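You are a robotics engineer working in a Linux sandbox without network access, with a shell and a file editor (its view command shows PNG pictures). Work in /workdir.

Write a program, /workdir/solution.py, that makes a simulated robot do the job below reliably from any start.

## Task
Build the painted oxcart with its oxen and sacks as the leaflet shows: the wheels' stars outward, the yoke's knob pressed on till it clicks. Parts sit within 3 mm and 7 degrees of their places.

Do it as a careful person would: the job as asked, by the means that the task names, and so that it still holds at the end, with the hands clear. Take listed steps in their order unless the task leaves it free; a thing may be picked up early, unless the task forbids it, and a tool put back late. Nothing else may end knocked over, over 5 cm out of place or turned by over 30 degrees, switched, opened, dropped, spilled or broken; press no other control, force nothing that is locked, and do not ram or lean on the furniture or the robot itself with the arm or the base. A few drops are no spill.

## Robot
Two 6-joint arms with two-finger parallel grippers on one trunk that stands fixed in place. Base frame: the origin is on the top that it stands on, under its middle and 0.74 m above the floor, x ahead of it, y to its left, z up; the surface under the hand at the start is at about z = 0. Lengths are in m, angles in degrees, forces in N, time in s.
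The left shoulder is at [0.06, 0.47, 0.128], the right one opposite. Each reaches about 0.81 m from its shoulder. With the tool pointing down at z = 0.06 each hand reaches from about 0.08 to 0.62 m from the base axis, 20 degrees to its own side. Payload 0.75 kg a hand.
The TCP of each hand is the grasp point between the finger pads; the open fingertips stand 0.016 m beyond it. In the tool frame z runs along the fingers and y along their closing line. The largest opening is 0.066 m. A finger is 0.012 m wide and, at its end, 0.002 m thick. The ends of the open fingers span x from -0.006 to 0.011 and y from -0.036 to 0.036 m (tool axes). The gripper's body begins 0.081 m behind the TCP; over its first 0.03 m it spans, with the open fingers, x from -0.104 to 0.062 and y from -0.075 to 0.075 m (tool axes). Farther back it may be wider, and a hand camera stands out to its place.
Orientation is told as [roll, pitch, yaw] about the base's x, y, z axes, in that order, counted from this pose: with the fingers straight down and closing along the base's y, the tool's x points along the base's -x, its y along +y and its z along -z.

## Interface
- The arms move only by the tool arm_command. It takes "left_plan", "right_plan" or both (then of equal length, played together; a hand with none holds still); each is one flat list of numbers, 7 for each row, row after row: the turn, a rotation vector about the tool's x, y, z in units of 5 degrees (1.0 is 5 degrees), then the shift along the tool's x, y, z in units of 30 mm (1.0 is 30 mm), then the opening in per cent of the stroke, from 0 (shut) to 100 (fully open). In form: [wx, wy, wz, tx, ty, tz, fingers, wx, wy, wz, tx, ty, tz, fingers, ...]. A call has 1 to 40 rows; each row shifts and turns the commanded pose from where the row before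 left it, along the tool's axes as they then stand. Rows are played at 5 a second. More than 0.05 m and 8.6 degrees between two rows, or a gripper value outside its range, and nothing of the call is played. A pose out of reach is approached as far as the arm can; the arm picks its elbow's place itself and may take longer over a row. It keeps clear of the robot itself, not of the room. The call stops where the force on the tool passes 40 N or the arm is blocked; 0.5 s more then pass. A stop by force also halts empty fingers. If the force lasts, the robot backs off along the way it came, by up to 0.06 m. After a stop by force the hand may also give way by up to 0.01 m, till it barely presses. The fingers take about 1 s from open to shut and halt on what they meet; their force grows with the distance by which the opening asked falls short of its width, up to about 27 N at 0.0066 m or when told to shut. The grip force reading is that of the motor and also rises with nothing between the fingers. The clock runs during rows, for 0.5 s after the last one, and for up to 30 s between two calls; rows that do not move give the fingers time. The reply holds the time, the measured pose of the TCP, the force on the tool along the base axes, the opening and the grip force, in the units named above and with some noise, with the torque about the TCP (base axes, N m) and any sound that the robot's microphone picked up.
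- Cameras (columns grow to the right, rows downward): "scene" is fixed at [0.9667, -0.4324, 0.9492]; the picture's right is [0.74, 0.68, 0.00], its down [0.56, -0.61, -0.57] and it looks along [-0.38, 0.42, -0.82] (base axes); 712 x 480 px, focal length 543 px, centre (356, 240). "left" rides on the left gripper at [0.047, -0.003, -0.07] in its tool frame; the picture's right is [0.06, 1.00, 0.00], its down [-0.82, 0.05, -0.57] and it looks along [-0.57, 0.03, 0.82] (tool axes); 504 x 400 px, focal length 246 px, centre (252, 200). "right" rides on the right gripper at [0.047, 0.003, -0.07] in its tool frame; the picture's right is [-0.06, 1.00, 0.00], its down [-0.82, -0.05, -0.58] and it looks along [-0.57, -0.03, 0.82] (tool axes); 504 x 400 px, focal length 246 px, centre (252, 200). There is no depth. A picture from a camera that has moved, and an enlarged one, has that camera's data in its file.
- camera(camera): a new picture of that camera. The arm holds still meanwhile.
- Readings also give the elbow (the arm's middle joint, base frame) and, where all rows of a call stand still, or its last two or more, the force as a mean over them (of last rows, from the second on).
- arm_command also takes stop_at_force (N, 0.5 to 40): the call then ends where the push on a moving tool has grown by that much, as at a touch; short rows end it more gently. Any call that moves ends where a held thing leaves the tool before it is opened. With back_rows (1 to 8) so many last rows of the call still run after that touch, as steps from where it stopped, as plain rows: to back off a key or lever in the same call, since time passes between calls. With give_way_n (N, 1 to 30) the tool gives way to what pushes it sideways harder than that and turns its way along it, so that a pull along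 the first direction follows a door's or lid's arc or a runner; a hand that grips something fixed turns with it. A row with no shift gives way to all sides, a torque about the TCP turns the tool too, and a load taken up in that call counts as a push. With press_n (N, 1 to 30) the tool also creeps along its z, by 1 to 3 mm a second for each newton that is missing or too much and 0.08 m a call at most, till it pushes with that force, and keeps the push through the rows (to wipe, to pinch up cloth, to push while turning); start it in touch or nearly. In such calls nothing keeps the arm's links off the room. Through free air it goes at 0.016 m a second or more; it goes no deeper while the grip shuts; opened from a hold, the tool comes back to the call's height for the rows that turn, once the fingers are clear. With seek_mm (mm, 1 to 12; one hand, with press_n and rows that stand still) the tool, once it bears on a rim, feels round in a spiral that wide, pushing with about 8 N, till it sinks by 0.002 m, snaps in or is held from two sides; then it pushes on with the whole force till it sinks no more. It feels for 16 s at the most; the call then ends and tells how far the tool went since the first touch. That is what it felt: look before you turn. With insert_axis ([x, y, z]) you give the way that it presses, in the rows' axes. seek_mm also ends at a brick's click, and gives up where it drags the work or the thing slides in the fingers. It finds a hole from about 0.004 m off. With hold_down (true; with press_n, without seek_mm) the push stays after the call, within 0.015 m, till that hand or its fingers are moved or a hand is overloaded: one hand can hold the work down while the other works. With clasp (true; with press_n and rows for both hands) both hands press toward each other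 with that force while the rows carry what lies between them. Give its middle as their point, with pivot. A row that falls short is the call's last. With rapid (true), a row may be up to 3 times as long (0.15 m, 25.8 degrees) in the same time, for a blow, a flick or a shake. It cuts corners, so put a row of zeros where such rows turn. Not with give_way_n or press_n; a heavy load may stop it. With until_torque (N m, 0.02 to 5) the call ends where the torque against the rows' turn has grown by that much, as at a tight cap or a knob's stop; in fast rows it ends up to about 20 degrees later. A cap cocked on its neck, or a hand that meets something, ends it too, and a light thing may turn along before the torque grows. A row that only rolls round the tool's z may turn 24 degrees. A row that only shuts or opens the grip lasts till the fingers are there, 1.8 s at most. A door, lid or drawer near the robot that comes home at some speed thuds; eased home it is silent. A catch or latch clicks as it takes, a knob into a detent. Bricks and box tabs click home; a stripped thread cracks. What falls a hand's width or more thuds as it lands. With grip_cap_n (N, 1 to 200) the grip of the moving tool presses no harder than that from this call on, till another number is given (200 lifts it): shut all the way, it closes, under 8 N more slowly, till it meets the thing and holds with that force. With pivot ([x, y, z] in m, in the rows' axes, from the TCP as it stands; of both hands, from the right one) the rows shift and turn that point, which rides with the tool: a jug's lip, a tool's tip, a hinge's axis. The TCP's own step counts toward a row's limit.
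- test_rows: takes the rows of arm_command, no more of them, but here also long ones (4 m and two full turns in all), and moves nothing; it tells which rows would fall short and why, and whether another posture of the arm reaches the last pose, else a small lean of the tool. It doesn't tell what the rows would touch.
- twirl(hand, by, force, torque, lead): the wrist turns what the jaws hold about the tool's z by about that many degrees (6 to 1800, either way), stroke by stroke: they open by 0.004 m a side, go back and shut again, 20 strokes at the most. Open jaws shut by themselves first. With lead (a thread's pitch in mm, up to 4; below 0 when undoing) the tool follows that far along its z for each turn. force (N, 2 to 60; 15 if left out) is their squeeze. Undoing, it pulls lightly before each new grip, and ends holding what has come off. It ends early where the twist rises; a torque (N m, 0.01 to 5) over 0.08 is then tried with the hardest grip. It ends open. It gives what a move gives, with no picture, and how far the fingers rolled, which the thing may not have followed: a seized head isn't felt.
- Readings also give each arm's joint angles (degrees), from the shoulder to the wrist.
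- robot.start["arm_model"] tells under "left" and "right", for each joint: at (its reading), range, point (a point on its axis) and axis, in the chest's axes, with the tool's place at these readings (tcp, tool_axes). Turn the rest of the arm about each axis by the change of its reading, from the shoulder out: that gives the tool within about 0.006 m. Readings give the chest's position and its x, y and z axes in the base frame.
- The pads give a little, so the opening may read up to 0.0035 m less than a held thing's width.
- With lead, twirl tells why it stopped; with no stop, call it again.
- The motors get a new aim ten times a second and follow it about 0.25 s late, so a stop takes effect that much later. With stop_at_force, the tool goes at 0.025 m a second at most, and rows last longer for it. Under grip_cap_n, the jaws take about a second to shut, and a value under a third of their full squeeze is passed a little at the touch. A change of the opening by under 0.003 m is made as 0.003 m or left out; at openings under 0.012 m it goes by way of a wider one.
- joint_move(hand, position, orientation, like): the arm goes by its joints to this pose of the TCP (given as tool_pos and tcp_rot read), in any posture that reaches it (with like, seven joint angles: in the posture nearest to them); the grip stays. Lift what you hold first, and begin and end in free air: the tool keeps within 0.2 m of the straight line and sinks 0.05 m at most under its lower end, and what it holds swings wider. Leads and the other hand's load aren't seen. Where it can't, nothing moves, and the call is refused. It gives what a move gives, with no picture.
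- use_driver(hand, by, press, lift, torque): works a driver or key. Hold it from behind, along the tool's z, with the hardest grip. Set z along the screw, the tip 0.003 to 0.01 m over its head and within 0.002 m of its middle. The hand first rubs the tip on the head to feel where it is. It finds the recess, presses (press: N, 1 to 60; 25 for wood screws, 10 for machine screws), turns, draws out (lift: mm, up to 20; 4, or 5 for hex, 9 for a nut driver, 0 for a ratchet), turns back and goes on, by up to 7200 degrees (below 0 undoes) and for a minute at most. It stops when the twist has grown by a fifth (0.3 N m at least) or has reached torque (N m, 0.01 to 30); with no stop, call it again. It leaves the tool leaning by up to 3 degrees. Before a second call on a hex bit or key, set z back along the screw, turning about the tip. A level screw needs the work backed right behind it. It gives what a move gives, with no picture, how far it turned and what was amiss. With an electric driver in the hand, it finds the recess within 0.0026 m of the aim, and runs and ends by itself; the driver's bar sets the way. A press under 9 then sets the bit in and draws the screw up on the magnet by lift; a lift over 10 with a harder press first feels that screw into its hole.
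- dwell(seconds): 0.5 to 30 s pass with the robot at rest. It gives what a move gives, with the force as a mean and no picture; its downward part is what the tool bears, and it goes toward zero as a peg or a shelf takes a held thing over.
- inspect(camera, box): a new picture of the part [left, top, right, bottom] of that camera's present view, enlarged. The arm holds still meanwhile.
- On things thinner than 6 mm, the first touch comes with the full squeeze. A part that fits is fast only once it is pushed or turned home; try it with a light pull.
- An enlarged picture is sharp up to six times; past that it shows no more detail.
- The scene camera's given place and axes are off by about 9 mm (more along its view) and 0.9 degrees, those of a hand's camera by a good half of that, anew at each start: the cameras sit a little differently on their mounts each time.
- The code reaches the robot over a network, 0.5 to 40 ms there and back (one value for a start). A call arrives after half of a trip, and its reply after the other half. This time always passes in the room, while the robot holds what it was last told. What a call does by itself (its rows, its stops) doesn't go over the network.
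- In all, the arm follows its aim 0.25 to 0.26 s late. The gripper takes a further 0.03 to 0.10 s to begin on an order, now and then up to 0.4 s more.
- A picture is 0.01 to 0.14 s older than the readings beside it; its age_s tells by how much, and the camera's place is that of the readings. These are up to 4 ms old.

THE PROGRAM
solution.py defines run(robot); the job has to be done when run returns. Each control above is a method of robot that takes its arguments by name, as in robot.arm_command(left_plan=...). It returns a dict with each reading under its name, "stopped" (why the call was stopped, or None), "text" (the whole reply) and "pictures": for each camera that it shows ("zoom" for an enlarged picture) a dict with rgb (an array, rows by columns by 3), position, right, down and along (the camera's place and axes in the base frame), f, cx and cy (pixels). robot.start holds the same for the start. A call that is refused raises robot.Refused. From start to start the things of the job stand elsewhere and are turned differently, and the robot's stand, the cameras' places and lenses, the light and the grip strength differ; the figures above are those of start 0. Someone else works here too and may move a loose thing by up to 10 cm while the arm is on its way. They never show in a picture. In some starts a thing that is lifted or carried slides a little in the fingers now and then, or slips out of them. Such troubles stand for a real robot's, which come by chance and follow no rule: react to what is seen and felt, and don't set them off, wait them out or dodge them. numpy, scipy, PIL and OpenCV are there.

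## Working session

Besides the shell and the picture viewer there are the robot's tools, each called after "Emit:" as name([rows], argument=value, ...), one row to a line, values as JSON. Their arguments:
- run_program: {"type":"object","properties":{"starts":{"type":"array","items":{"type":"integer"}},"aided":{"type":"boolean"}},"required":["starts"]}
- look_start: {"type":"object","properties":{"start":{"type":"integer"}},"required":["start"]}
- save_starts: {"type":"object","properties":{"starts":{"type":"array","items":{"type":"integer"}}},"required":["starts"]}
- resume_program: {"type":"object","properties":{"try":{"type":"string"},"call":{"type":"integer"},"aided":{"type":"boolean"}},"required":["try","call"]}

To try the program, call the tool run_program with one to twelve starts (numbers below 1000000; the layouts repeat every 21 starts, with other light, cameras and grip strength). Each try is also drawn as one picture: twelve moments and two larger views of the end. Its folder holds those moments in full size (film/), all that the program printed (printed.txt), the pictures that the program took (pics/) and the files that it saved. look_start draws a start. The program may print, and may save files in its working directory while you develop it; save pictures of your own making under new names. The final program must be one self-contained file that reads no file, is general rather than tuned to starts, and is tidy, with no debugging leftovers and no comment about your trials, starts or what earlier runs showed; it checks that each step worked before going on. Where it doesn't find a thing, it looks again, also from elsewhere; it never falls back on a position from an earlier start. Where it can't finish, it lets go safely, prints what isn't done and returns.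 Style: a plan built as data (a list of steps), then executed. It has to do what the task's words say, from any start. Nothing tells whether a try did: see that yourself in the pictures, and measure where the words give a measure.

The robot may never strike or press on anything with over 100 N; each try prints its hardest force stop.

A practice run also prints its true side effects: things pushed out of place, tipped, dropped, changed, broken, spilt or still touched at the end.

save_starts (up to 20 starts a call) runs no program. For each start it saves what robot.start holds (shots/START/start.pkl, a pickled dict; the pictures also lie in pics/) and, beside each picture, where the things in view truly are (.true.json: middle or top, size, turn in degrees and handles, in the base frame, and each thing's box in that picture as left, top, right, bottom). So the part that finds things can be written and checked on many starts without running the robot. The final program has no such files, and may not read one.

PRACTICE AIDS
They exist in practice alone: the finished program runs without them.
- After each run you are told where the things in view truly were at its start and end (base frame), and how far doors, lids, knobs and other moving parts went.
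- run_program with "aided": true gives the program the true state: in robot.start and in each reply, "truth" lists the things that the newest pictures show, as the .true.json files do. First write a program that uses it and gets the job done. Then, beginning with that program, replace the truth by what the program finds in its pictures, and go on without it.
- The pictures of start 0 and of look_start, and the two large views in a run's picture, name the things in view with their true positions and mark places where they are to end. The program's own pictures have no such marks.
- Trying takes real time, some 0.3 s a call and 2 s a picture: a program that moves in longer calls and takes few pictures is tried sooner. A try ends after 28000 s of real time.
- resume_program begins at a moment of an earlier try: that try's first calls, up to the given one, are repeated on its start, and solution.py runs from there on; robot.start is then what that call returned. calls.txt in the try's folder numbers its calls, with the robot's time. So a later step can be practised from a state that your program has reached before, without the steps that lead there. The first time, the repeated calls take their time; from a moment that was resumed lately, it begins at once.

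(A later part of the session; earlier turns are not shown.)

```bash
cd /workdir && cat src/i_move.py
```

```text
# ---------------------------------------------------------------- choosing the next move

# A move takes a part in one stance and gives it up in another: where a step says, or to the move of the other hand.
Move = namedtuple("Move", "cost arm part grip width pick put step receiver", defaults=(None,) * 8)
Push = namedtuple("Push", "cost arm body stance point by", defaults=(None,) * 5)
DETOUR, HANDOVER = 3.0, 6.0
FIRM_RESTS = {"linchpin": (1,), "stake": (1,), "side": (1,), "gate": (1,), "knob": (0, 1)}
# What can be slid with the shut fingertips: the middle and the radius of its footing, and the points (mm)
# to push it at, each with the way to push and the way that the fingers should point.
Slide = namedtuple("Slide", "middle radius touches")
SLIDES = {
    "leaflet": Slide(-0.05 * EX, 0.2, [*(((-14, y, 28), -EX, -EZ) for y in range(-180, 181, 45)),
                                       *(((x, s * 212, -30 - 1.7 * x), -s * EY, -EX) for x in (-40, -65, -90) for s in BOTH)]),
    "bed": Slide(-0.015 * EX, 0.128, [*(((x, s * 88, 10), -s * EY, -EZ) for x in (-142, -75, -15, 60, 140) for s in BOTH),
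                                      *(((AXLE_X + e * 6, s * 72, AXLE_Z - 11), -e * EX, -EZ) for e in BOTH for s in BOTH),
                                      *(((-6, s * 30, 78), -EX, -EZ) for s in BOTH), ((POLE_PIN_X - 5, 0, 94), EX, -EZ)])}


def cheapest(moves):
    return min([Move(np.inf), *moves], key=lambda move: move.cost)


def slid(body, point, by):
    """Where a body ends when a fingertip carries this point of it along."""
    slide, place = SLIDES[body.kind], body.pose
    for _ in range(5):
        middle, lever = carry(place, slide.middle), place[:3, :3] @ (point - slide.middle) * [1, 1, 0]
        turn = np.cross(lever, by / 5) / (slide.radius ** 2 + lever @ lever)
        place = pose(middle + by / 5 - np.cross(turn, lever), rot(turn)) @ pose(-middle) @ place
    return place


def few_best(found, count):
    return sorted(found, key=lambda number: found[number].cost)[:count]


def few_of_each_hold(found, tools):
    holds = defaultdict(list)
    for number in few_best(found, None):
        holds[tuple(carry(tools[number], PINCH).round(4))].append(number)
    return [number for numbers in holds.values() for number in numbers[:16:4]]


def well_apart(a, b):
    """Whether two hands could work at these tool poses without meeting."""
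    gaps = norm(carry_all(a, PINCH - np.outer((0, 0.09, 0.2), EZ)) - carry_all(b, PINCH - np.outer((0, 0.09, 0.2), EZ)))
    return (gaps > (0.018, 0.115, 0.22)).all(-1)


class Planner:
    """Works out which arm takes which part by which grip, and how to change grip where no one grip will do."""

    def __init__(self, shop):
        self.shop, self.arms = shop, list(shop.arms.values())
        # Tool poses that the present step has been tried from; others come to be preferred.
        self.tried = []

    def lead_of(self, step):
        return self.shop.bed.pose[:3, :3] @ step.way * -(step.depth + step.lead)

    def staleness(self, tool):
        return sum(np.exp(-np.sum(((tool - other)[:3] / [0.8, 0.8, 0.8, 0.03]) ** 2)) for other in self.tried)

    def options(self, part, grips, places, gaps, lead, askew=()):
        """For each arm, its stances for the part at these places, with one of these gaps between part and open jaws."""
        tools, widths, costs = grips
        bodies, found = self.shop.around(part) + [Body(part.kind, places[0])], {arm: {} for arm in self.arms}
        for arm, gap in itertools.product(self.arms, gaps):
            for n, stance in stances(arm, places, tools, np.minimum(widths + 2 * gap, STROKE), lead, bodies, askew).items():
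                stance = stance._replace(cost=stance.cost + costs[n] + self.staleness(stance.tool))
                found[arm][n] = cheapest([stance, found[arm].get(n, stance)])
        return found

    def picks(self, part, place):
        gap, askew = PICK_GAP, [(turn, 0) for turn in (-10, 10, -20, 20) if part.kind in OXEN]
        if part.kind == "wheel" and place[2, 2] < -0.7:
            gap, askew = 1.5 * PICK_GAP, [(0, s * lean) for s in BOTH for lean in (15, 22, 30)]
        if part.kind in OXEN and place[2, 2] > 0.9:
            return self.options(part, grips_for(part.kind), landings(part.kind, place), [2 * PICK_GAP], LIFT * EZ, askew)
        return self.options(part, grips_for(part.kind), twins(part.kind, place), [gap], LIFT * EZ, askew)

    def puts(self, part, grips, step):
        places = landings(part.kind, self.shop.bed.pose @ step.place)
        gaps = RELEASE_GAP * np.array([1] if part.kind not in OXEN else [1, 2, 3.3] if step.depth else [3.3])
        return self.options(part, grips, places, gaps, self.lead_of(step))

    def beginnings(self, part):
        """The grips that a part can be taken by, with their stances; of a held part, the one that it is in."""
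        for arm in self.arms:
            if arm.held is part:
                grips = inv(part.local)[None], np.array([arm.width + MM]), np.zeros(1)
                return grips, {arm: {0: Stance(0, None, 0, None)}}
        return grips_for(part.kind), self.picks(part, part.pose)

    @staticmethod
    def paired(part, grips, picks, puts, step):
        return cheapest(Move(picks[arm][n].cost + puts[arm][n].cost - grips[2][n], arm, part, grips[0][n], grips[1][n],
                             picks[arm][n], puts[arm][n], step) for arm in picks for n in picks[arm].keys() & puts[arm].keys())

    def free_places(self, part, keep_clear):
        """Poses in which the part would rest firmly, well away from everything else."""
        spots = np.array(list(itertools.product(np.arange(0.3, 0.6, 0.03), np.arange(-0.45, 0.5, 0.025), [0.03])))
        others, places = self.shop.around(part) + keep_clear, []
        for rest, turn in rest_rotations(part.kind, 20):
            if rest not in FIRM_RESTS.get(part.kind, (0,)):
                continue
            bottom = (part.shape.points @ turn[2]).min()
            foot = np.unique((part.shape.skin(6 * MM) @ turn.T / 0.01 * [1, 1, 0]).round(), axis=0)
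            foot = np.unique((foot[:, None] + box(-1, 1, -1, 1, 0, 0)).reshape(-1, 3), axis=0) * 0.01 + spots[:, None]
            levels = floor_height(foot, self.shop.floors)
            foot[..., 2] = levels + 3 * MM
            room = clearance(np.array([foot + EZ * z for z in (0, 0.02, 0.045, 0.07)]), others, 2 * MM).min((0, 2))
            places += [pose((*spot[:2], level.max() - bottom), turn)
                       for spot, level, free in zip(spots, levels, room) if free > MM and np.ptp(level) < MM]
        return np.array(places).reshape(-1, 4, 4)

    def by_way_of_table(self, part, grips, picks, puts=None):
        """The move to a free place from which the part can be taken on to one of the puts, or just out of the way."""
        bed = self.shop.bed.pose
        places = self.free_places(part, [] if puts else [Body("work space", bed)])
        turns, drop = twins(part.kind, pose(), 12), (2.5 if part.carrier else 1) * MM * (part.shape.radius < 0.04)

        def least(tools, options):
            return np.min([np.full(len(places), np.inf)] + [
                strain(arm, places[:, None] @ (turns @ tools[n])).min(1) + found[n].cost
                for arm, found in options.items() for n in few_best(found, 30)], 0)

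        bounds, best = least(grips[0], picks) + (least(grips_for(part.kind)[0], puts) if puts else 0), Move(np.inf)
        for k in np.argsort(bounds)[:150:3]:
            if bounds[k] + 1 >= best.cost:
                break
            stop = Step("a free place", part.kind, inv(bed) @ shifted(places[k], EZ * drop), -EZ, 0, 25 * MM)
            move = self.paired(part, grips, picks, self.puts(part, grips, stop), stop)
            if move.arm and puts:
                onward = self.paired(part, grips_for(part.kind), self.picks(part, places[k]), puts, None)
                move = move._replace(cost=move.cost + onward.cost)
            best = cheapest([best, move])
        return best._replace(cost=best.cost + DETOUR)

    def by_way_of_other_hand(self, part, grips, picks, puts):
        """The move that passes the part to the other hand, which sets it in or passes it back in a better grip."""
        (tools, widths, costs), turns = grips_for(part.kind), twins(part.kind, pose(), 8)
        attitudes = Rotation.random(600, random_state=len(self.tried)).as_matrix()
        meetings = np.array([pose((0.44, 0, 0.28), attitude) for attitude in attitudes])
        aloft, moves = pose(EZ), []
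        for giver in [arm for arm in picks if picks[arm]]:
            taker, onward = self.shop.other(giver), np.full(len(tools), np.inf)
            for n in few_best(puts[giver], 20):
                beside = well_apart(turns[:, None] @ tools[n], tools).any(0) & (widths == widths[n])
                onward[beside] = np.minimum(onward, puts[giver][n].cost + costs + HANDOVER + 2)[beside]
            for n, stance in puts[taker].items():
                onward[n] = min(onward[n], stance.cost)
            numbers = np.repeat(np.flatnonzero(np.isfinite(onward)), len(turns))
            seconds = np.tile(turns, (len(numbers) // len(turns), 1, 1)) @ tools[numbers]
            openings = np.minimum(widths[numbers] + 2 * PICK_GAP, STROKE)
            for n in few_of_each_hold(picks[giver], grips[0]):
                grip, width = grips[0][n], grips[1][n]
                opening = min(width + 2 * RELEASE_GAP, STROKE)
                hand = [Body(kind, aloft @ grip @ pose(EY * side * opening / 2)) for kind, side in GRIPPER]
                rows = np.flatnonzero(well_apart(grip, seconds))
                rows = rows[np.argsort(onward[numbers[rows]], kind="stable")[:1200]]
                room = np.min([room_for(aloft @ seconds[rows] @ pose(-EZ * back), openings[rows], hand, 3)
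                               for back in (0, 0.025, 0.07)], 0)
                rows, room = rows[room > 3 * MM][:300], room[room > 3 * MM][:300]
                if not len(rows):
                    continue
                totals = (strain(giver, meetings @ grip)[:, None] + strain(taker, meetings[:, None] @ seconds[rows])
                          + onward[numbers[rows]] + (np.maximum(10 * MM - room, 0) / (4 * MM)) ** 2)
                for m in np.argsort(totals.min(1))[:30]:
                    k = rows[totals[m].argmin()]
                    both = meetings[m] @ np.array([grip, seconds[k]])
                    if room_for(both, STROKE, self.shop.around(part), 4, 0.04).min() > 0.025:
                        give, take = (Stance(0, tool, wide, -1.7 * tool[:3, 2]) for tool, wide in zip(both, (opening, openings[k])))
                        moves.append(Move(picks[giver][n].cost + totals[m].min() + HANDOVER, giver, part, grip, width,
                                          picks[giver][n], give, None, Move(0, taker, part, seconds[k], widths[numbers[k]], take)))
                        break
        return cheapest(moves)

    def in_the_way(self, step):
        """The part that is in a hand, or else those that lie where the step's part has to pass."""
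        goal, lead = self.shop.bed.pose @ step.place, self.lead_of(step)
        sweep = [Body(step.kind, shifted(goal, lead * share + EZ)) for share in np.linspace(0, 1, 6)]
        return [arm.held for arm in self.arms if arm.held] or [
            part for part in self.shop.loose_parts()
            if clearance(carry(part.pose, part.shape.skin(5 * MM)) + EZ, sweep, 6 * MM).min() < 5 * MM]

    def nearer_arm(self, part):
        return min(self.arms, key=lambda arm: norm(arm.shoulder - part.middle))

    def parts_for(self, steps):
        """The parts to choose from for the first step, so that the later ones are left parts on their side."""
        parts = [part for part in self.shop.loose_parts() if part.kind == steps[0].kind]
        goals = [(self.shop.bed.pose @ step.place)[:3, 3] for step in steps if step.kind == steps[0].kind]
        order = min(itertools.permutations(parts), key=lambda order: sum(
            norm(goal - self.nearer_arm(part).shoulder) ** 8 for goal, part in zip(goals, order)))
        return self.in_the_way(steps[0])[:1] or [part for part in parts if self.nearer_arm(part) is self.nearer_arm(order[0])]

    def set_aside(self, part, resting=None):
        """The move toward laying the part down in a free place, which the resting arm is not to do."""
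        grips, picks = self.beginnings(part)
        move = self.by_way_of_table(part, grips, {arm: picks[arm] for arm in picks if arm is not resting})
        if move.arm:
            return move
        places = self.free_places(part, [Body("work space", self.shop.bed.pose)])
        puts = self.options(part, grips_for(part.kind), places[::1 + len(places) // 30], [RELEASE_GAP], LIFT * EZ)
        return self.by_way_of_other_hand(part, grips, picks, {**puts, resting: {}})

    def next_move(self, step, parts):
        if parts[0].kind != step.kind:
            return self.set_aside(parts[0])
        choices = [(part, *self.beginnings(part)) for part in parts]
        best = cheapest(self.paired(part, grips, picks, self.puts(part, grips, step), step) for part, grips, picks in choices)
        for detour, price in ((self.by_way_of_table, DETOUR), (self.by_way_of_other_hand, HANDOVER)):
            for part, grips, picks in choices:
                if best.cost > price + 3:
                    best = cheapest([best, detour(part, grips, picks, self.puts(part, grips_for(part.kind), step))])
        if not best.arm:
            best = self.set_aside(parts[0], self.shop.other(self.easiest_put(step, parts[0]).arm))
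        return best if best.arm else self.set_aside(parts[0])

    def easiest_put(self, step, part):
        """The easiest way to set the part in from above, whatever its grip."""
        puts, nearer = self.puts(part, grips_for(part.kind), step), self.nearer_arm(part)
        return cheapest([Move(30, nearer)] + [Move(max(2, stance.cost) + HANDOVER * (arm is not nearer), arm)
                                              for arm in puts for stance in puts[arm].values() if stance.tool[2, 2] < -0.33])

    def next_press(self, part):
        """The move that lays a flat of the fingers on top of the part, as level as the arm allows."""
        above = carry(part.pose, EZ * (part.shape.points[:, 2].max() + 3 * MM))
        ways = list(itertools.product(FLATS, (0, -5, 5, -10, 10), range(0, 360, 5)))
        tools = np.array([pose(above, rot(EZ * heading * DEG) @ rot(EY * slope * DEG) @ DOWN) @ inv(flat)
                          for (flat, _), slope, heading in ways])
        openings = np.array([opening for (_, opening), _, _ in ways])
        return cheapest(Move(stance.cost + (ways[n][1] / 7) ** 2 + self.staleness(stance.tool), arm, part, ways[n][0][0], pick=stance)
                        for arm in self.arms
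                        for n, stance in stances(arm, pose()[None], tools, openings, LIFT * EZ, self.shop.around(part)).items())

    def next_push(self, body, trouble):
        """The push that lessens trouble() the most, if one is worth it."""
        things, now, best = self.shop.things, body.pose, Push(trouble() - 1)
        standing_by = [other for other in things if body not in other.chain()]
        hull = np.vstack([carry(inv(now) @ other.pose, other.shape.skin(0.012)) for other in self.shop.around(*standing_by)])
        hull[:, 2] = np.maximum(hull[:, 2], 8 * MM)

        def room(place):
            return np.array([other.shape.clearance(carry(inv(other.pose) @ place, hull), 0.012).min() for other in standing_by])

        least = room(now) - 2 * MM
        for point, way, pointing in SLIDES[body.kind].touches:
            point, way = np.array(point) * MM, now[:3, :3] @ way
            tools = inv(now) @ pointing_at(carry(now, point) - way * 0.013, TIP, (0, 90, 180, 270))
            tools = tools[tools[:, :3, 2] @ pointing > 0.25]
            found = {arm: list(stances(arm, now[None], tools, np.zeros(len(tools)), way * 0.02, things).values()) for arm in self.arms}
            for distance in (0.012, 0.025, 0.033, 0.04, 0.05, 0.06, 0.075, 0.09):
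                after = slid(body, point, way * distance)
                if (room(after) < least).any() or gap_between(now, after)[1] > 14 * DEG:
                    break
                body.pose = after
                cost = trouble() + 15 * distance
                for arm in [arm for arm in found if found[arm] and cost < best.cost]:
                    ends = np.array([shifted(stance.tool, way * distance) for stance in found[arm]])
                    costs = cost + 0.2 * (strain(arm, ends) + [stance.cost for stance in found[arm]])
                    costs[(room_for(ends, 0, things, 2) < MM) | ~links_clear(arm, ends, things)] = np.inf
                    best = cheapest([best, Push(costs.min(), arm, body, found[arm][costs.argmin()], point, way * distance)])
                body.pose = now
        return best if best.arm else None
```

```bash
cd /workdir && cat src/j_work.py src/k_run.py
```

```text
# ---------------------------------------------------------------- carrying out a move

IN_HAND = spread(3, 3, 3, 2, 2, 2)


def offset_from(shop, step, part):
    """How far the part still has to go along the step's way, how far it is beside that, and its angle."""
    goal, way = shop.bed.pose @ step.place, shop.bed.pose[:3, :3] @ step.way
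    left = (goal[:3, 3] - part.pose[:3, 3]) @ way
    return left, norm(part.pose[:3, 3] + way * left - goal[:3, 3]), mismatch(part.kind, goal, part.pose)[1]


def on_its_way(shop, step, part):
    """Whether the part is lined up with a deep seat, or already in it."""
    left, aside, angle = offset_from(shop, step, part)
    return step.depth > 8 * MM and left < step.depth + step.lead + 5 * MM and aside < 5 * MM and angle < 15 * DEG


def perched(shop, step, part):
    """Whether the part stands on its seat, if not yet home."""
    left, aside, angle = offset_from(shop, step, part)
    return abs(left) < 6 * MM and aside < 3.5 * MM and angle < 25 * DEG


class Handling:
    """One arm at work on one part."""

    def __init__(self, shop, move):
        self.shop, self.move, self.arm, self.part, self.step = shop, move, move.arm, move.part, move.step

    def watch(self, doubt):
        """Measure the part together with the tool and the bed."""
        if self.shop.look(self.arm, self.part, doubt).credit(self.part) < 0.3:
            if self.part is not self.arm.held or not self.arm.holds_something():
                self.shop.lose(self.part)
                raise Trouble(f"the {self.part.kind} isn't where it should be")

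    def withdraw(self, by):
        start = self.arm.tool.pose
        for share in (0.2, 0.5, 1):
            self.arm.glide(shifted(start, by * share), 5 * MM)

    def close_on(self):
        """Bring the open jaws round the part, correcting by looks on the way, and shut them."""
        arm, part, pick = self.arm, self.part, self.move.pick
        grip = self.move.grip if part.carrier else inv(part.pose) @ pick.tool
        arm.opening = pick.opening
        self.shop.travel(arm, shifted(part.pose @ grip, pick.way_out * STAND_OFF))
        for share in (0.7, 0.4, 0.15, 0):
            if share in (0.7, 0.15):
                self.watch(FREE)
                distance, angle = gap_between(part.pose @ grip, pick.tool)
                if distance > 0.015 or angle > 15 * DEG:
                    raise Trouble(f"the {part.kind} lies otherwise than it seemed")
            arm.glide(shifted(part.pose @ grip, pick.way_out * STAND_OFF * share), 6 * MM)
            arm.way_out = pick.way_out * STAND_OFF * (1 - share)
        arm.settle(part.pose @ grip)
        miss = carry(inv(arm.tool.pose) @ part.pose @ grip, PINCH) - PINCH
        arm.grip(0)
        note("grasp miss", miss / MM, "width", arm.width / MM, self.move.width / MM)  # dev
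        if not arm.holds_something() or abs(arm.width - self.move.width - 2 * MM) > 10 * MM:
            arm.grip(pick.opening)
            raise Trouble(f"the jaws didn't get hold of the {part.kind}")
        arm.held, part.carrier, part.local = part, arm.tool, shifted(inv(self.move.grip), miss * [1, 0, 1])

    def take(self):
        arm, part = self.arm, self.part
        self.close_on()
        if not (self.step and on_its_way(self.shop, self.step, part)):
            skin, heights = carry(part.pose, part.shape.skin(4 * MM)), LIFT + np.arange(4) * 0.015
            room = clearance(skin + np.multiply.outer(heights, EZ)[:, None], self.shop.around(part), 5 * MM).min(1)
            self.withdraw(EZ * heights[room.argmax()])
        arm.way_out = None
        self.watch(FREE)
        note("in hand", twist_between(inv(self.move.grip), part.local) / TWIST_UNITS)  # dev

    def hand_over(self):
        arm, put = self.arm, self.move.put
        self.shop.travel(arm, put.tool)
        arm.settle(put.tool, 3 * MM)
        taking = Handling(self.shop, self.move.receiver)
        taking.close_on()
        arm.held = taking.arm.way_out = None
        arm.grip(put.opening)
        self.withdraw(put.way_out * STAND_OFF)
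        self.shop.park(arm)
        taking.watch(FREE)


class Fitting(Handling):
    """Sets a held part in its place."""

    def __init__(self, shop, move):
        super().__init__(shop, move)
        self.goal = Frame(inv(shop.bed.pose) @ move.put.tool @ inv(move.grip), shop.bed)

    @property
    def way(self):
        return self.shop.bed.pose[:3, :3] @ self.step.way

    def aim(self, back, aside=0.0):
        """The tool pose that holds the part this far before its place."""
        tool = shifted(self.goal.pose, aside - self.way * back) @ inv(self.part.local)
        if self.arm.joints(tool)[1] > LONGEST_SPAN + 4 * MM:
            raise Trouble(f"the {self.part.kind} can't be set in from this grip")
        return tool

    def to_go(self):
        return (self.goal.pose[:3, 3] - self.part.pose[:3, 3]) @ self.way

    def off_line(self):
        return self.part.pose[:3, 3] + self.way * self.to_go() - self.goal.pose[:3, 3]

    def tilt(self):
        return twist_between(self.goal.pose, self.part.pose)[:3]

    def feed(self, until, snag, aside):
        """Go in by steps till the part is that near or goes no further; line it up well before where it may snag."""
        stalls, pauses = 0, 3
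        for _ in range(40):
            left = self.to_go()
            if left < until + 0.5 * MM or stalls >= (3 if left > 2.5 * MM else 2):
                return
            stride = np.clip(min(abs(left - snag), left) / 2, 2 * MM, 12 * MM if left > snag else 8 * MM)
            pause = pauses > 0 and MM < left - snag < 5 * MM and norm(self.off_line() - aside) > 0.8 * MM
            back = left - 0.4 * MM if pause else max(left - stride, until - 0.3 * MM) - 1.5 * MM * stalls
            self.arm.glide(self.aim(back, aside * (left > snag - 3 * MM)), 3 * MM, 0.5 * (back > self.step.depth))
            self.arm.way_out = self.way * min(self.to_go() - self.step.depth - self.step.lead, 0)
            stalls, pauses = stalls + 1 if left - self.to_go() < 0.5 * MM and not pause else 0, pauses - pause
            note("  feed", self.to_go() / MM, self.off_line() / MM, self.tilt() / DEG)  # dev

    def insert(self):
        """Feed the part in; where it catches, draw it back and try again a little to one side."""
        arm, part, depth = self.arm, self.part, self.step.depth
        across, (aside, drift), snag = np.linalg.svd(self.way[None])[2][1:], np.zeros((2, 3)), depth
        self.feed(depth + 7 * MM, snag, aside)
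        self.watch(IN_HAND)
        for attempt in range(1, 13):
            for until in [depth - 7 * MM] * int(self.to_go() > depth - 5 * MM > 0.025) + [0]:
                self.feed(until, snag, aside)
                self.watch(IN_HAND)
                dip = np.cross(self.way, self.tilt())
                skew = norm(dip) * part.shape.radius * (depth > 0.03)
                beside = part.kind in SNUG and depth > 0 and norm(self.off_line()) > 5 * MM
                caught = beside or self.to_go() + skew > max(depth - 3.5 * MM, 3 * MM)
                if caught:
                    break
            note("try", attempt, self.to_go() / MM, self.off_line() / MM, self.tilt() / DEG, "in hand", twist_between(inv(self.move.grip), self.part.local) / TWIST_UNITS)  # dev
            if not caught and self.is_home(attempt):
                return
            aside = 0.3 * MM * (attempt - 1) ** 0.5 * np.array([np.cos(2.4 * attempt), np.sin(2.4 * attempt)]) @ across
            if caught and part.kind in ("side", "gate") and norm(dip) > 1.5 * DEG:
                drift = drift + 1.1 * MM * unit(dip)
            aside, snag = aside + drift * caught, depth if caught or depth < 8 * MM else self.to_go()
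            back = snag + 6 * MM + skew * caught
            arm.glide(shifted(arm.tool.pose, self.way * (self.to_go() - back)), 3 * MM, 0)
            arm.glide(self.aim(back, aside), 3 * MM, 0.4 * (back > depth))
        raise Trouble(f"the {part.kind} doesn't go in")

    def is_home(self, attempt):
        """Whether the part may be let go; one that is well in an upright seat drops the last bit by itself."""
        if not self.step.depth:
            return self.step.name == "a free place" or norm(self.off_line()) < (0.8 + 0.2 * attempt) * MM
        if self.part.kind in OXEN:
            return norm(self.off_line()) < (1.4 + 0.2 * attempt) * MM
        if self.part.kind == "wheel":
            return self.to_go() < (0.7 + 0.2 * attempt) * MM
        return self.to_go() < (2 + attempt) * MM

    def set_in(self):
        arm, part, step, put = self.arm, self.part, self.step, self.move.put
        if not on_its_way(self.shop, step, part) or norm(self.tilt()) > 20 * DEG:
            self.shop.travel(arm, self.aim(step.depth + step.lead))
            self.watch(IN_HAND)
            arm.settle(self.aim(step.depth + step.lead), 2 * MM, 2)
        self.insert()
        arm.relax()
        part.ride_on(None)
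        if part.kind in OXEN + SNUG and step.depth:
            part.pose = nearest_twin(part.kind, self.shop.bed.pose @ step.place, part.pose)
        arm.held, arm.way_out = None, put.way_out * STAND_OFF
        arm.grip(put.opening)
        self.withdraw(arm.way_out)
        arm.way_out = None
        self.watch(IN_HAND)
        note("left at", twist_between(nearest_twin(part.kind, step.place, self.goal.local), inv(self.shop.bed.pose) @ part.pose) / TWIST_UNITS)  # dev


class Pressing(Handling):
    """Presses a part home with a flat of the fingers."""

    def flat(self):
        return (self.arm.tool.pose @ self.move.grip)[:3, 3]

    def off_top(self):
        return self.flat() - carry(self.part.pose, EZ * self.part.shape.points[:, 2].max())

    def aim(self, height):
        """The tool pose that has the flat this high over the part."""
        tool = self.move.pick.tool
        return shifted(tool, self.flat() - self.off_top() + EZ * height - (tool @ self.move.grip)[:3, 3])

    def touch(self):
        arm = self.arm
        arm.opening = self.move.pick.opening
        self.shop.travel(arm, self.aim(LIFT))
        arm.way_out = LIFT * EZ
        for height in np.array([20, 12, 6, 3, 1]) * MM:
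            if height in (20 * MM, 6 * MM):
                self.watch(IN_HAND / 25)
            arm.glide(self.aim(min(height, self.off_top()[2] - 0.3 * MM)), 3 * MM, 0.5 * (height > 2 * MM))
            note("  touch", self.off_top() / MM)  # dev

    def press(self):
        """Bear down harder and harder till it clicks. A part that is pushed askew jams, so steer against any drift."""
        arm = self.arm
        self.touch()
        start = self.flat()
        for stroke in range(36):
            if arm.clicked or norm(self.off_top()) > 12 * MM:
                break
            start = self.flat() if arm.force[2] < 9 else start
            rocking = max(stroke - 18, 0) * 0.12 * MM * rot(EZ * 0.8 * stroke)[0]
            steering = (start + rocking - self.flat()) * [1, 1, 0] * 40 * np.clip(arm.force[2] - 8, 0, 25)
            arm.bear(steering - EZ * np.clip(33 - arm.force[2], -3, 3), self.flat())
            note("  press", self.off_top() / MM, arm.force)  # dev
        note("! pressed", stroke, arm.clicked, self.off_top() / MM, arm.force)  # dev
        arm.relax()
        self.withdraw(arm.way_out)
        arm.way_out = None


# ---------------------------------------------------------------- working through the plan

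class Builder:
    TRIES = 30

    def __init__(self, robot):
        self.shop = Workshop(robot)
        self.planner, self.arms = Planner(self.shop), list(self.shop.arms.values())
        self.placed, self.pushes, self.troubled = {}, Counter(), False

    def open_steps(self):
        return [step for step in PLAN if step.name not in self.placed or self.placed[step.name].carrier is not self.shop.bed]

    def sits(self, step, part):
        left, aside, angle = offset_from(self.shop, step, part)
        if part.kind == "knob":
            return perched(self.shop, step, part) and any(arm.clicked for arm in self.arms)
        return abs(left) < 2.6 * MM and aside < (3 if part.kind in SNUG else 2.3) * MM and angle < 6.5 * DEG

    def tick_off(self, step):
        """Count the step as done if a part of its kind sits in its place."""
        for part in self.shop.loose_parts():
            if part.kind == step.kind and self.sits(step, part):
                part.ride_on(self.shop.bed)
                part.local = step.place if part.kind in SNUG else part.local
                self.placed = {name: other for name, other in self.placed.items() if other is not part}
                self.placed[step.name], self.planner.tried = part, []
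                return True
        return False

    def slide(self, body, trouble):
        """Slide the body with the shut fingertips if that lessens the trouble, following it in the pictures."""
        push = self.planner.next_push(body, trouble) if self.pushes[body, len(self.placed)] < 5 else None
        if push is None:
            return False
        self.pushes[body, len(self.placed)] += 1
        shop, arm, stance, way, limit = self.shop, push.arm, push.stance, unit(push.by), trouble() + 2
        note("! push", body.kind, arm.hand, push.point / MM, push.by / MM, push.cost, stance.tool[:3, 2], stance.tool[:3, 1])  # dev
        arm.opening, touch = 0.0, Frame(inv(body.pose) @ stance.tool, body)
        shop.travel(arm, shifted(stance.tool, stance.way_out * STAND_OFF))
        shop.look(arm)
        start, goal, asked = touch.pose, carry(body.pose, push.point) + push.by, 0.0
        for share in (0.5, 0.2, 0):
            arm.glide(shifted(start, stance.way_out * STAND_OFF * share))
        arm.way_out, left = stance.way_out * STAND_OFF - way * 0.015, norm(push.by)
        while left > 2 * MM and asked < norm(push.by) - left + 0.05 and trouble() < limit:
            asked += min(0.01, left / 2 + MM)
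            arm.glide(shifted(start, way * asked), 4 * MM, 0)
            if not shop.track(body, shop.overview(body)):
                raise Trouble(f"the {body.kind} can't be followed")
            left = (goal - carry(body.pose, push.point)) @ way
            note("  push", asked / MM, (arm.tool.pose[:3, 3] - start[:3, 3]) / MM, left / MM, twist_between(body.home, body.pose)[2:5] / TWIST_UNITS[2:5])  # dev
        self.back_out(arm)
        return True

    def leaflet_shift(self):
        """How far the leaflet's foot and middle are from where they stood."""
        leaflet, spots = self.shop.leaflet, [0 * EX, -0.125 * EX]
        return carry(leaflet.pose, spots) - carry(leaflet.home, spots)

    def make_room(self):
        """Ease the leaflet back and out from under the arms, and draw the bed within easy reach."""
        bed, leaflet = self.shop.bed, self.shop.leaflet

        def leaflet_in_the_way():
            too_far = max(-self.leaflet_shift()[:, 0].min() - 0.028, 0)
            return 2000 * too_far + 90 * leaflet.pose[0, 3] + 70 * max(abs(leaflet.middle[1]) - 0.03, 0) + 100 * leaflet.pose[1, 0] ** 2

        def bed_out_of_reach():
            return 120 * max(bed.pose[0, 3] - 0.4, 0) + 400 * bed.pose[1, 3] ** 2 + 40 * bed.pose[1, 0] ** 2

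        return self.slide(leaflet, leaflet_in_the_way) or self.slide(bed, bed_out_of_reach)

    def bring_bed_nearer(self, awkwardness):
        return awkwardness() > 4 and self.slide(self.shop.bed, awkwardness)

    def put_leaflet_back(self):
        return norm(self.leaflet_shift()).max() > 0.042 and self.slide(
            self.shop.leaflet, lambda: 500 * norm(self.leaflet_shift()).max())

    def back_out(self, arm):
        by, arm.way_out = arm.way_out, None
        if by is not None:
            arm.relax()
            arm.glide(shifted(arm.tool.pose, by), 5 * MM, 0)

    def recover(self):
        """Get the hands out of the work, and look for what has fallen from them."""
        for arm in self.arms:
            if arm.held and not arm.holds_something():
                self.shop.lose(arm.held)
            self.back_out(arm)
        if self.shop.lost:
            self.shop.search()
        self.shop.review()

    def carry_out(self, move, step=None):
        """Take the move's part, or give it up if it is in the hand."""
        if move.arm is None:
            raise Trouble("there is no way to move the part")
        note("STEP", "PUT" if move.arm.held else "GET", step and step.name, "HAND" if move.receiver else "" if move.step is step else "STOP " + move.part.kind, move.arm.hand[0].upper(), move.cost, "z", move.put.tool[:3, 2], "x", move.put.tool[:3, 0])  # dev
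        self.planner.tried.append((move.put if move.arm.held else move.pick).tool)
        for arm in self.arms:
            arm.clicked = False
        if not move.arm.held:
            Handling(self.shop, move).take()
        elif move.receiver:
            Handling(self.shop, move).hand_over()
        else:
            fitting = Fitting(self.shop, move)
            fitting.set_in()
            if move.step is step and not self.sits(step, move.part) and self.shop.view(move.arm, move.part.middle, 0.16):
                fitting.watch(IN_HAND)
        return True

    def press_home(self, knob):
        planner = self.planner
        if self.bring_bed_nearer(lambda: min(planner.next_press(knob).cost, 30)):
            return True
        move = planner.next_press(knob)
        if move.arm is None:
            raise Trouble("the knob is out of reach")
        note("STEP PRESS knob", move.arm.hand, move.cost, move.arm.joints(move.pick.tool)[1] * 1000, "z", move.pick.tool[:3, 2])  # dev
        planner.tried.append(move.pick.tool)
        Pressing(self.shop, move).press()
        return True

    def advance(self, step):
        """Do the next thing that the step needs; returns whether there was one."""
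        shop, planner, carrying = self.shop, self.planner, any(arm.held for arm in self.arms)
        if not carrying and self.open_steps()[:1] == [step]:
            shop.review()
            self.tick_off(step)
        if self.open_steps()[:1] != [step]:
            return False
        parts = planner.parts_for(self.open_steps())
        if not parts:
            raise Trouble(f"no {step.kind} is to be seen")
        dump(f"at{DEV['calls']}", shop, self)  # dev
        if not carrying and parts[0].kind == step.kind:
            if step.kind == "knob" and perched(shop, step, parts[0]):
                return self.press_home(parts[0])
            if not self.placed and self.make_room():
                return True
            if self.bring_bed_nearer(lambda: planner.easiest_put(step, parts[0]).cost):
                return True
        return self.carry_out(planner.next_move(step, parts), step)

    def empty_hands(self):
        return any(self.carry_out(self.planner.set_aside(arm.held)) for arm in self.arms if arm.held)

    def stand_back(self):
        self.shop.park(*self.arms)
        self.shop.review()

    def keep_at(self, name, action, *arguments):
        """Repeat an action till it has nothing more to do, recovering from troubles; returns whether it got there."""
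        for _ in range(self.TRIES):
            try:
                if self.troubled:
                    self.recover()
                self.troubled = False
                if not action(*arguments):
                    return True
            except (Trouble, self.shop.robot.Refused) as trouble:
                note("TROUBLE", trouble)  # dev
                if DEV["tr"]: self.troubled = True; DEV["troubles"] = DEV.get("troubles", 0) + 1; assert DEV["troubles"] < 12; continue  # dev
                print(f"{name}: {trouble}")
                self.troubled = True
        return False

    def build(self):
        """Work through the plan; a step whose part has left its place is taken up again."""
        for _ in range(2 * len(PLAN)):
            if not self.open_steps():
                self.keep_at("last check", self.stand_back)
            steps = self.open_steps()
            if not steps or not self.keep_at(steps[0].name, self.advance, steps[0]):
                return


def run(robot):
    builder = Builder(robot)
    if builder.keep_at("looking round", builder.shop.prepare):
        builder.build()
        builder.keep_at("letting go", builder.empty_hands)
        if not builder.keep_at("leaflet", builder.put_leaflet_back):
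            print("Not done: the leaflet isn't back in its place.")
        builder.keep_at("standing back", builder.stand_back)
    undone = [step.name for step in builder.open_steps()]
    print(f"Not done: {', '.join(undone)}." if undone else "The oxcart is built.")
```

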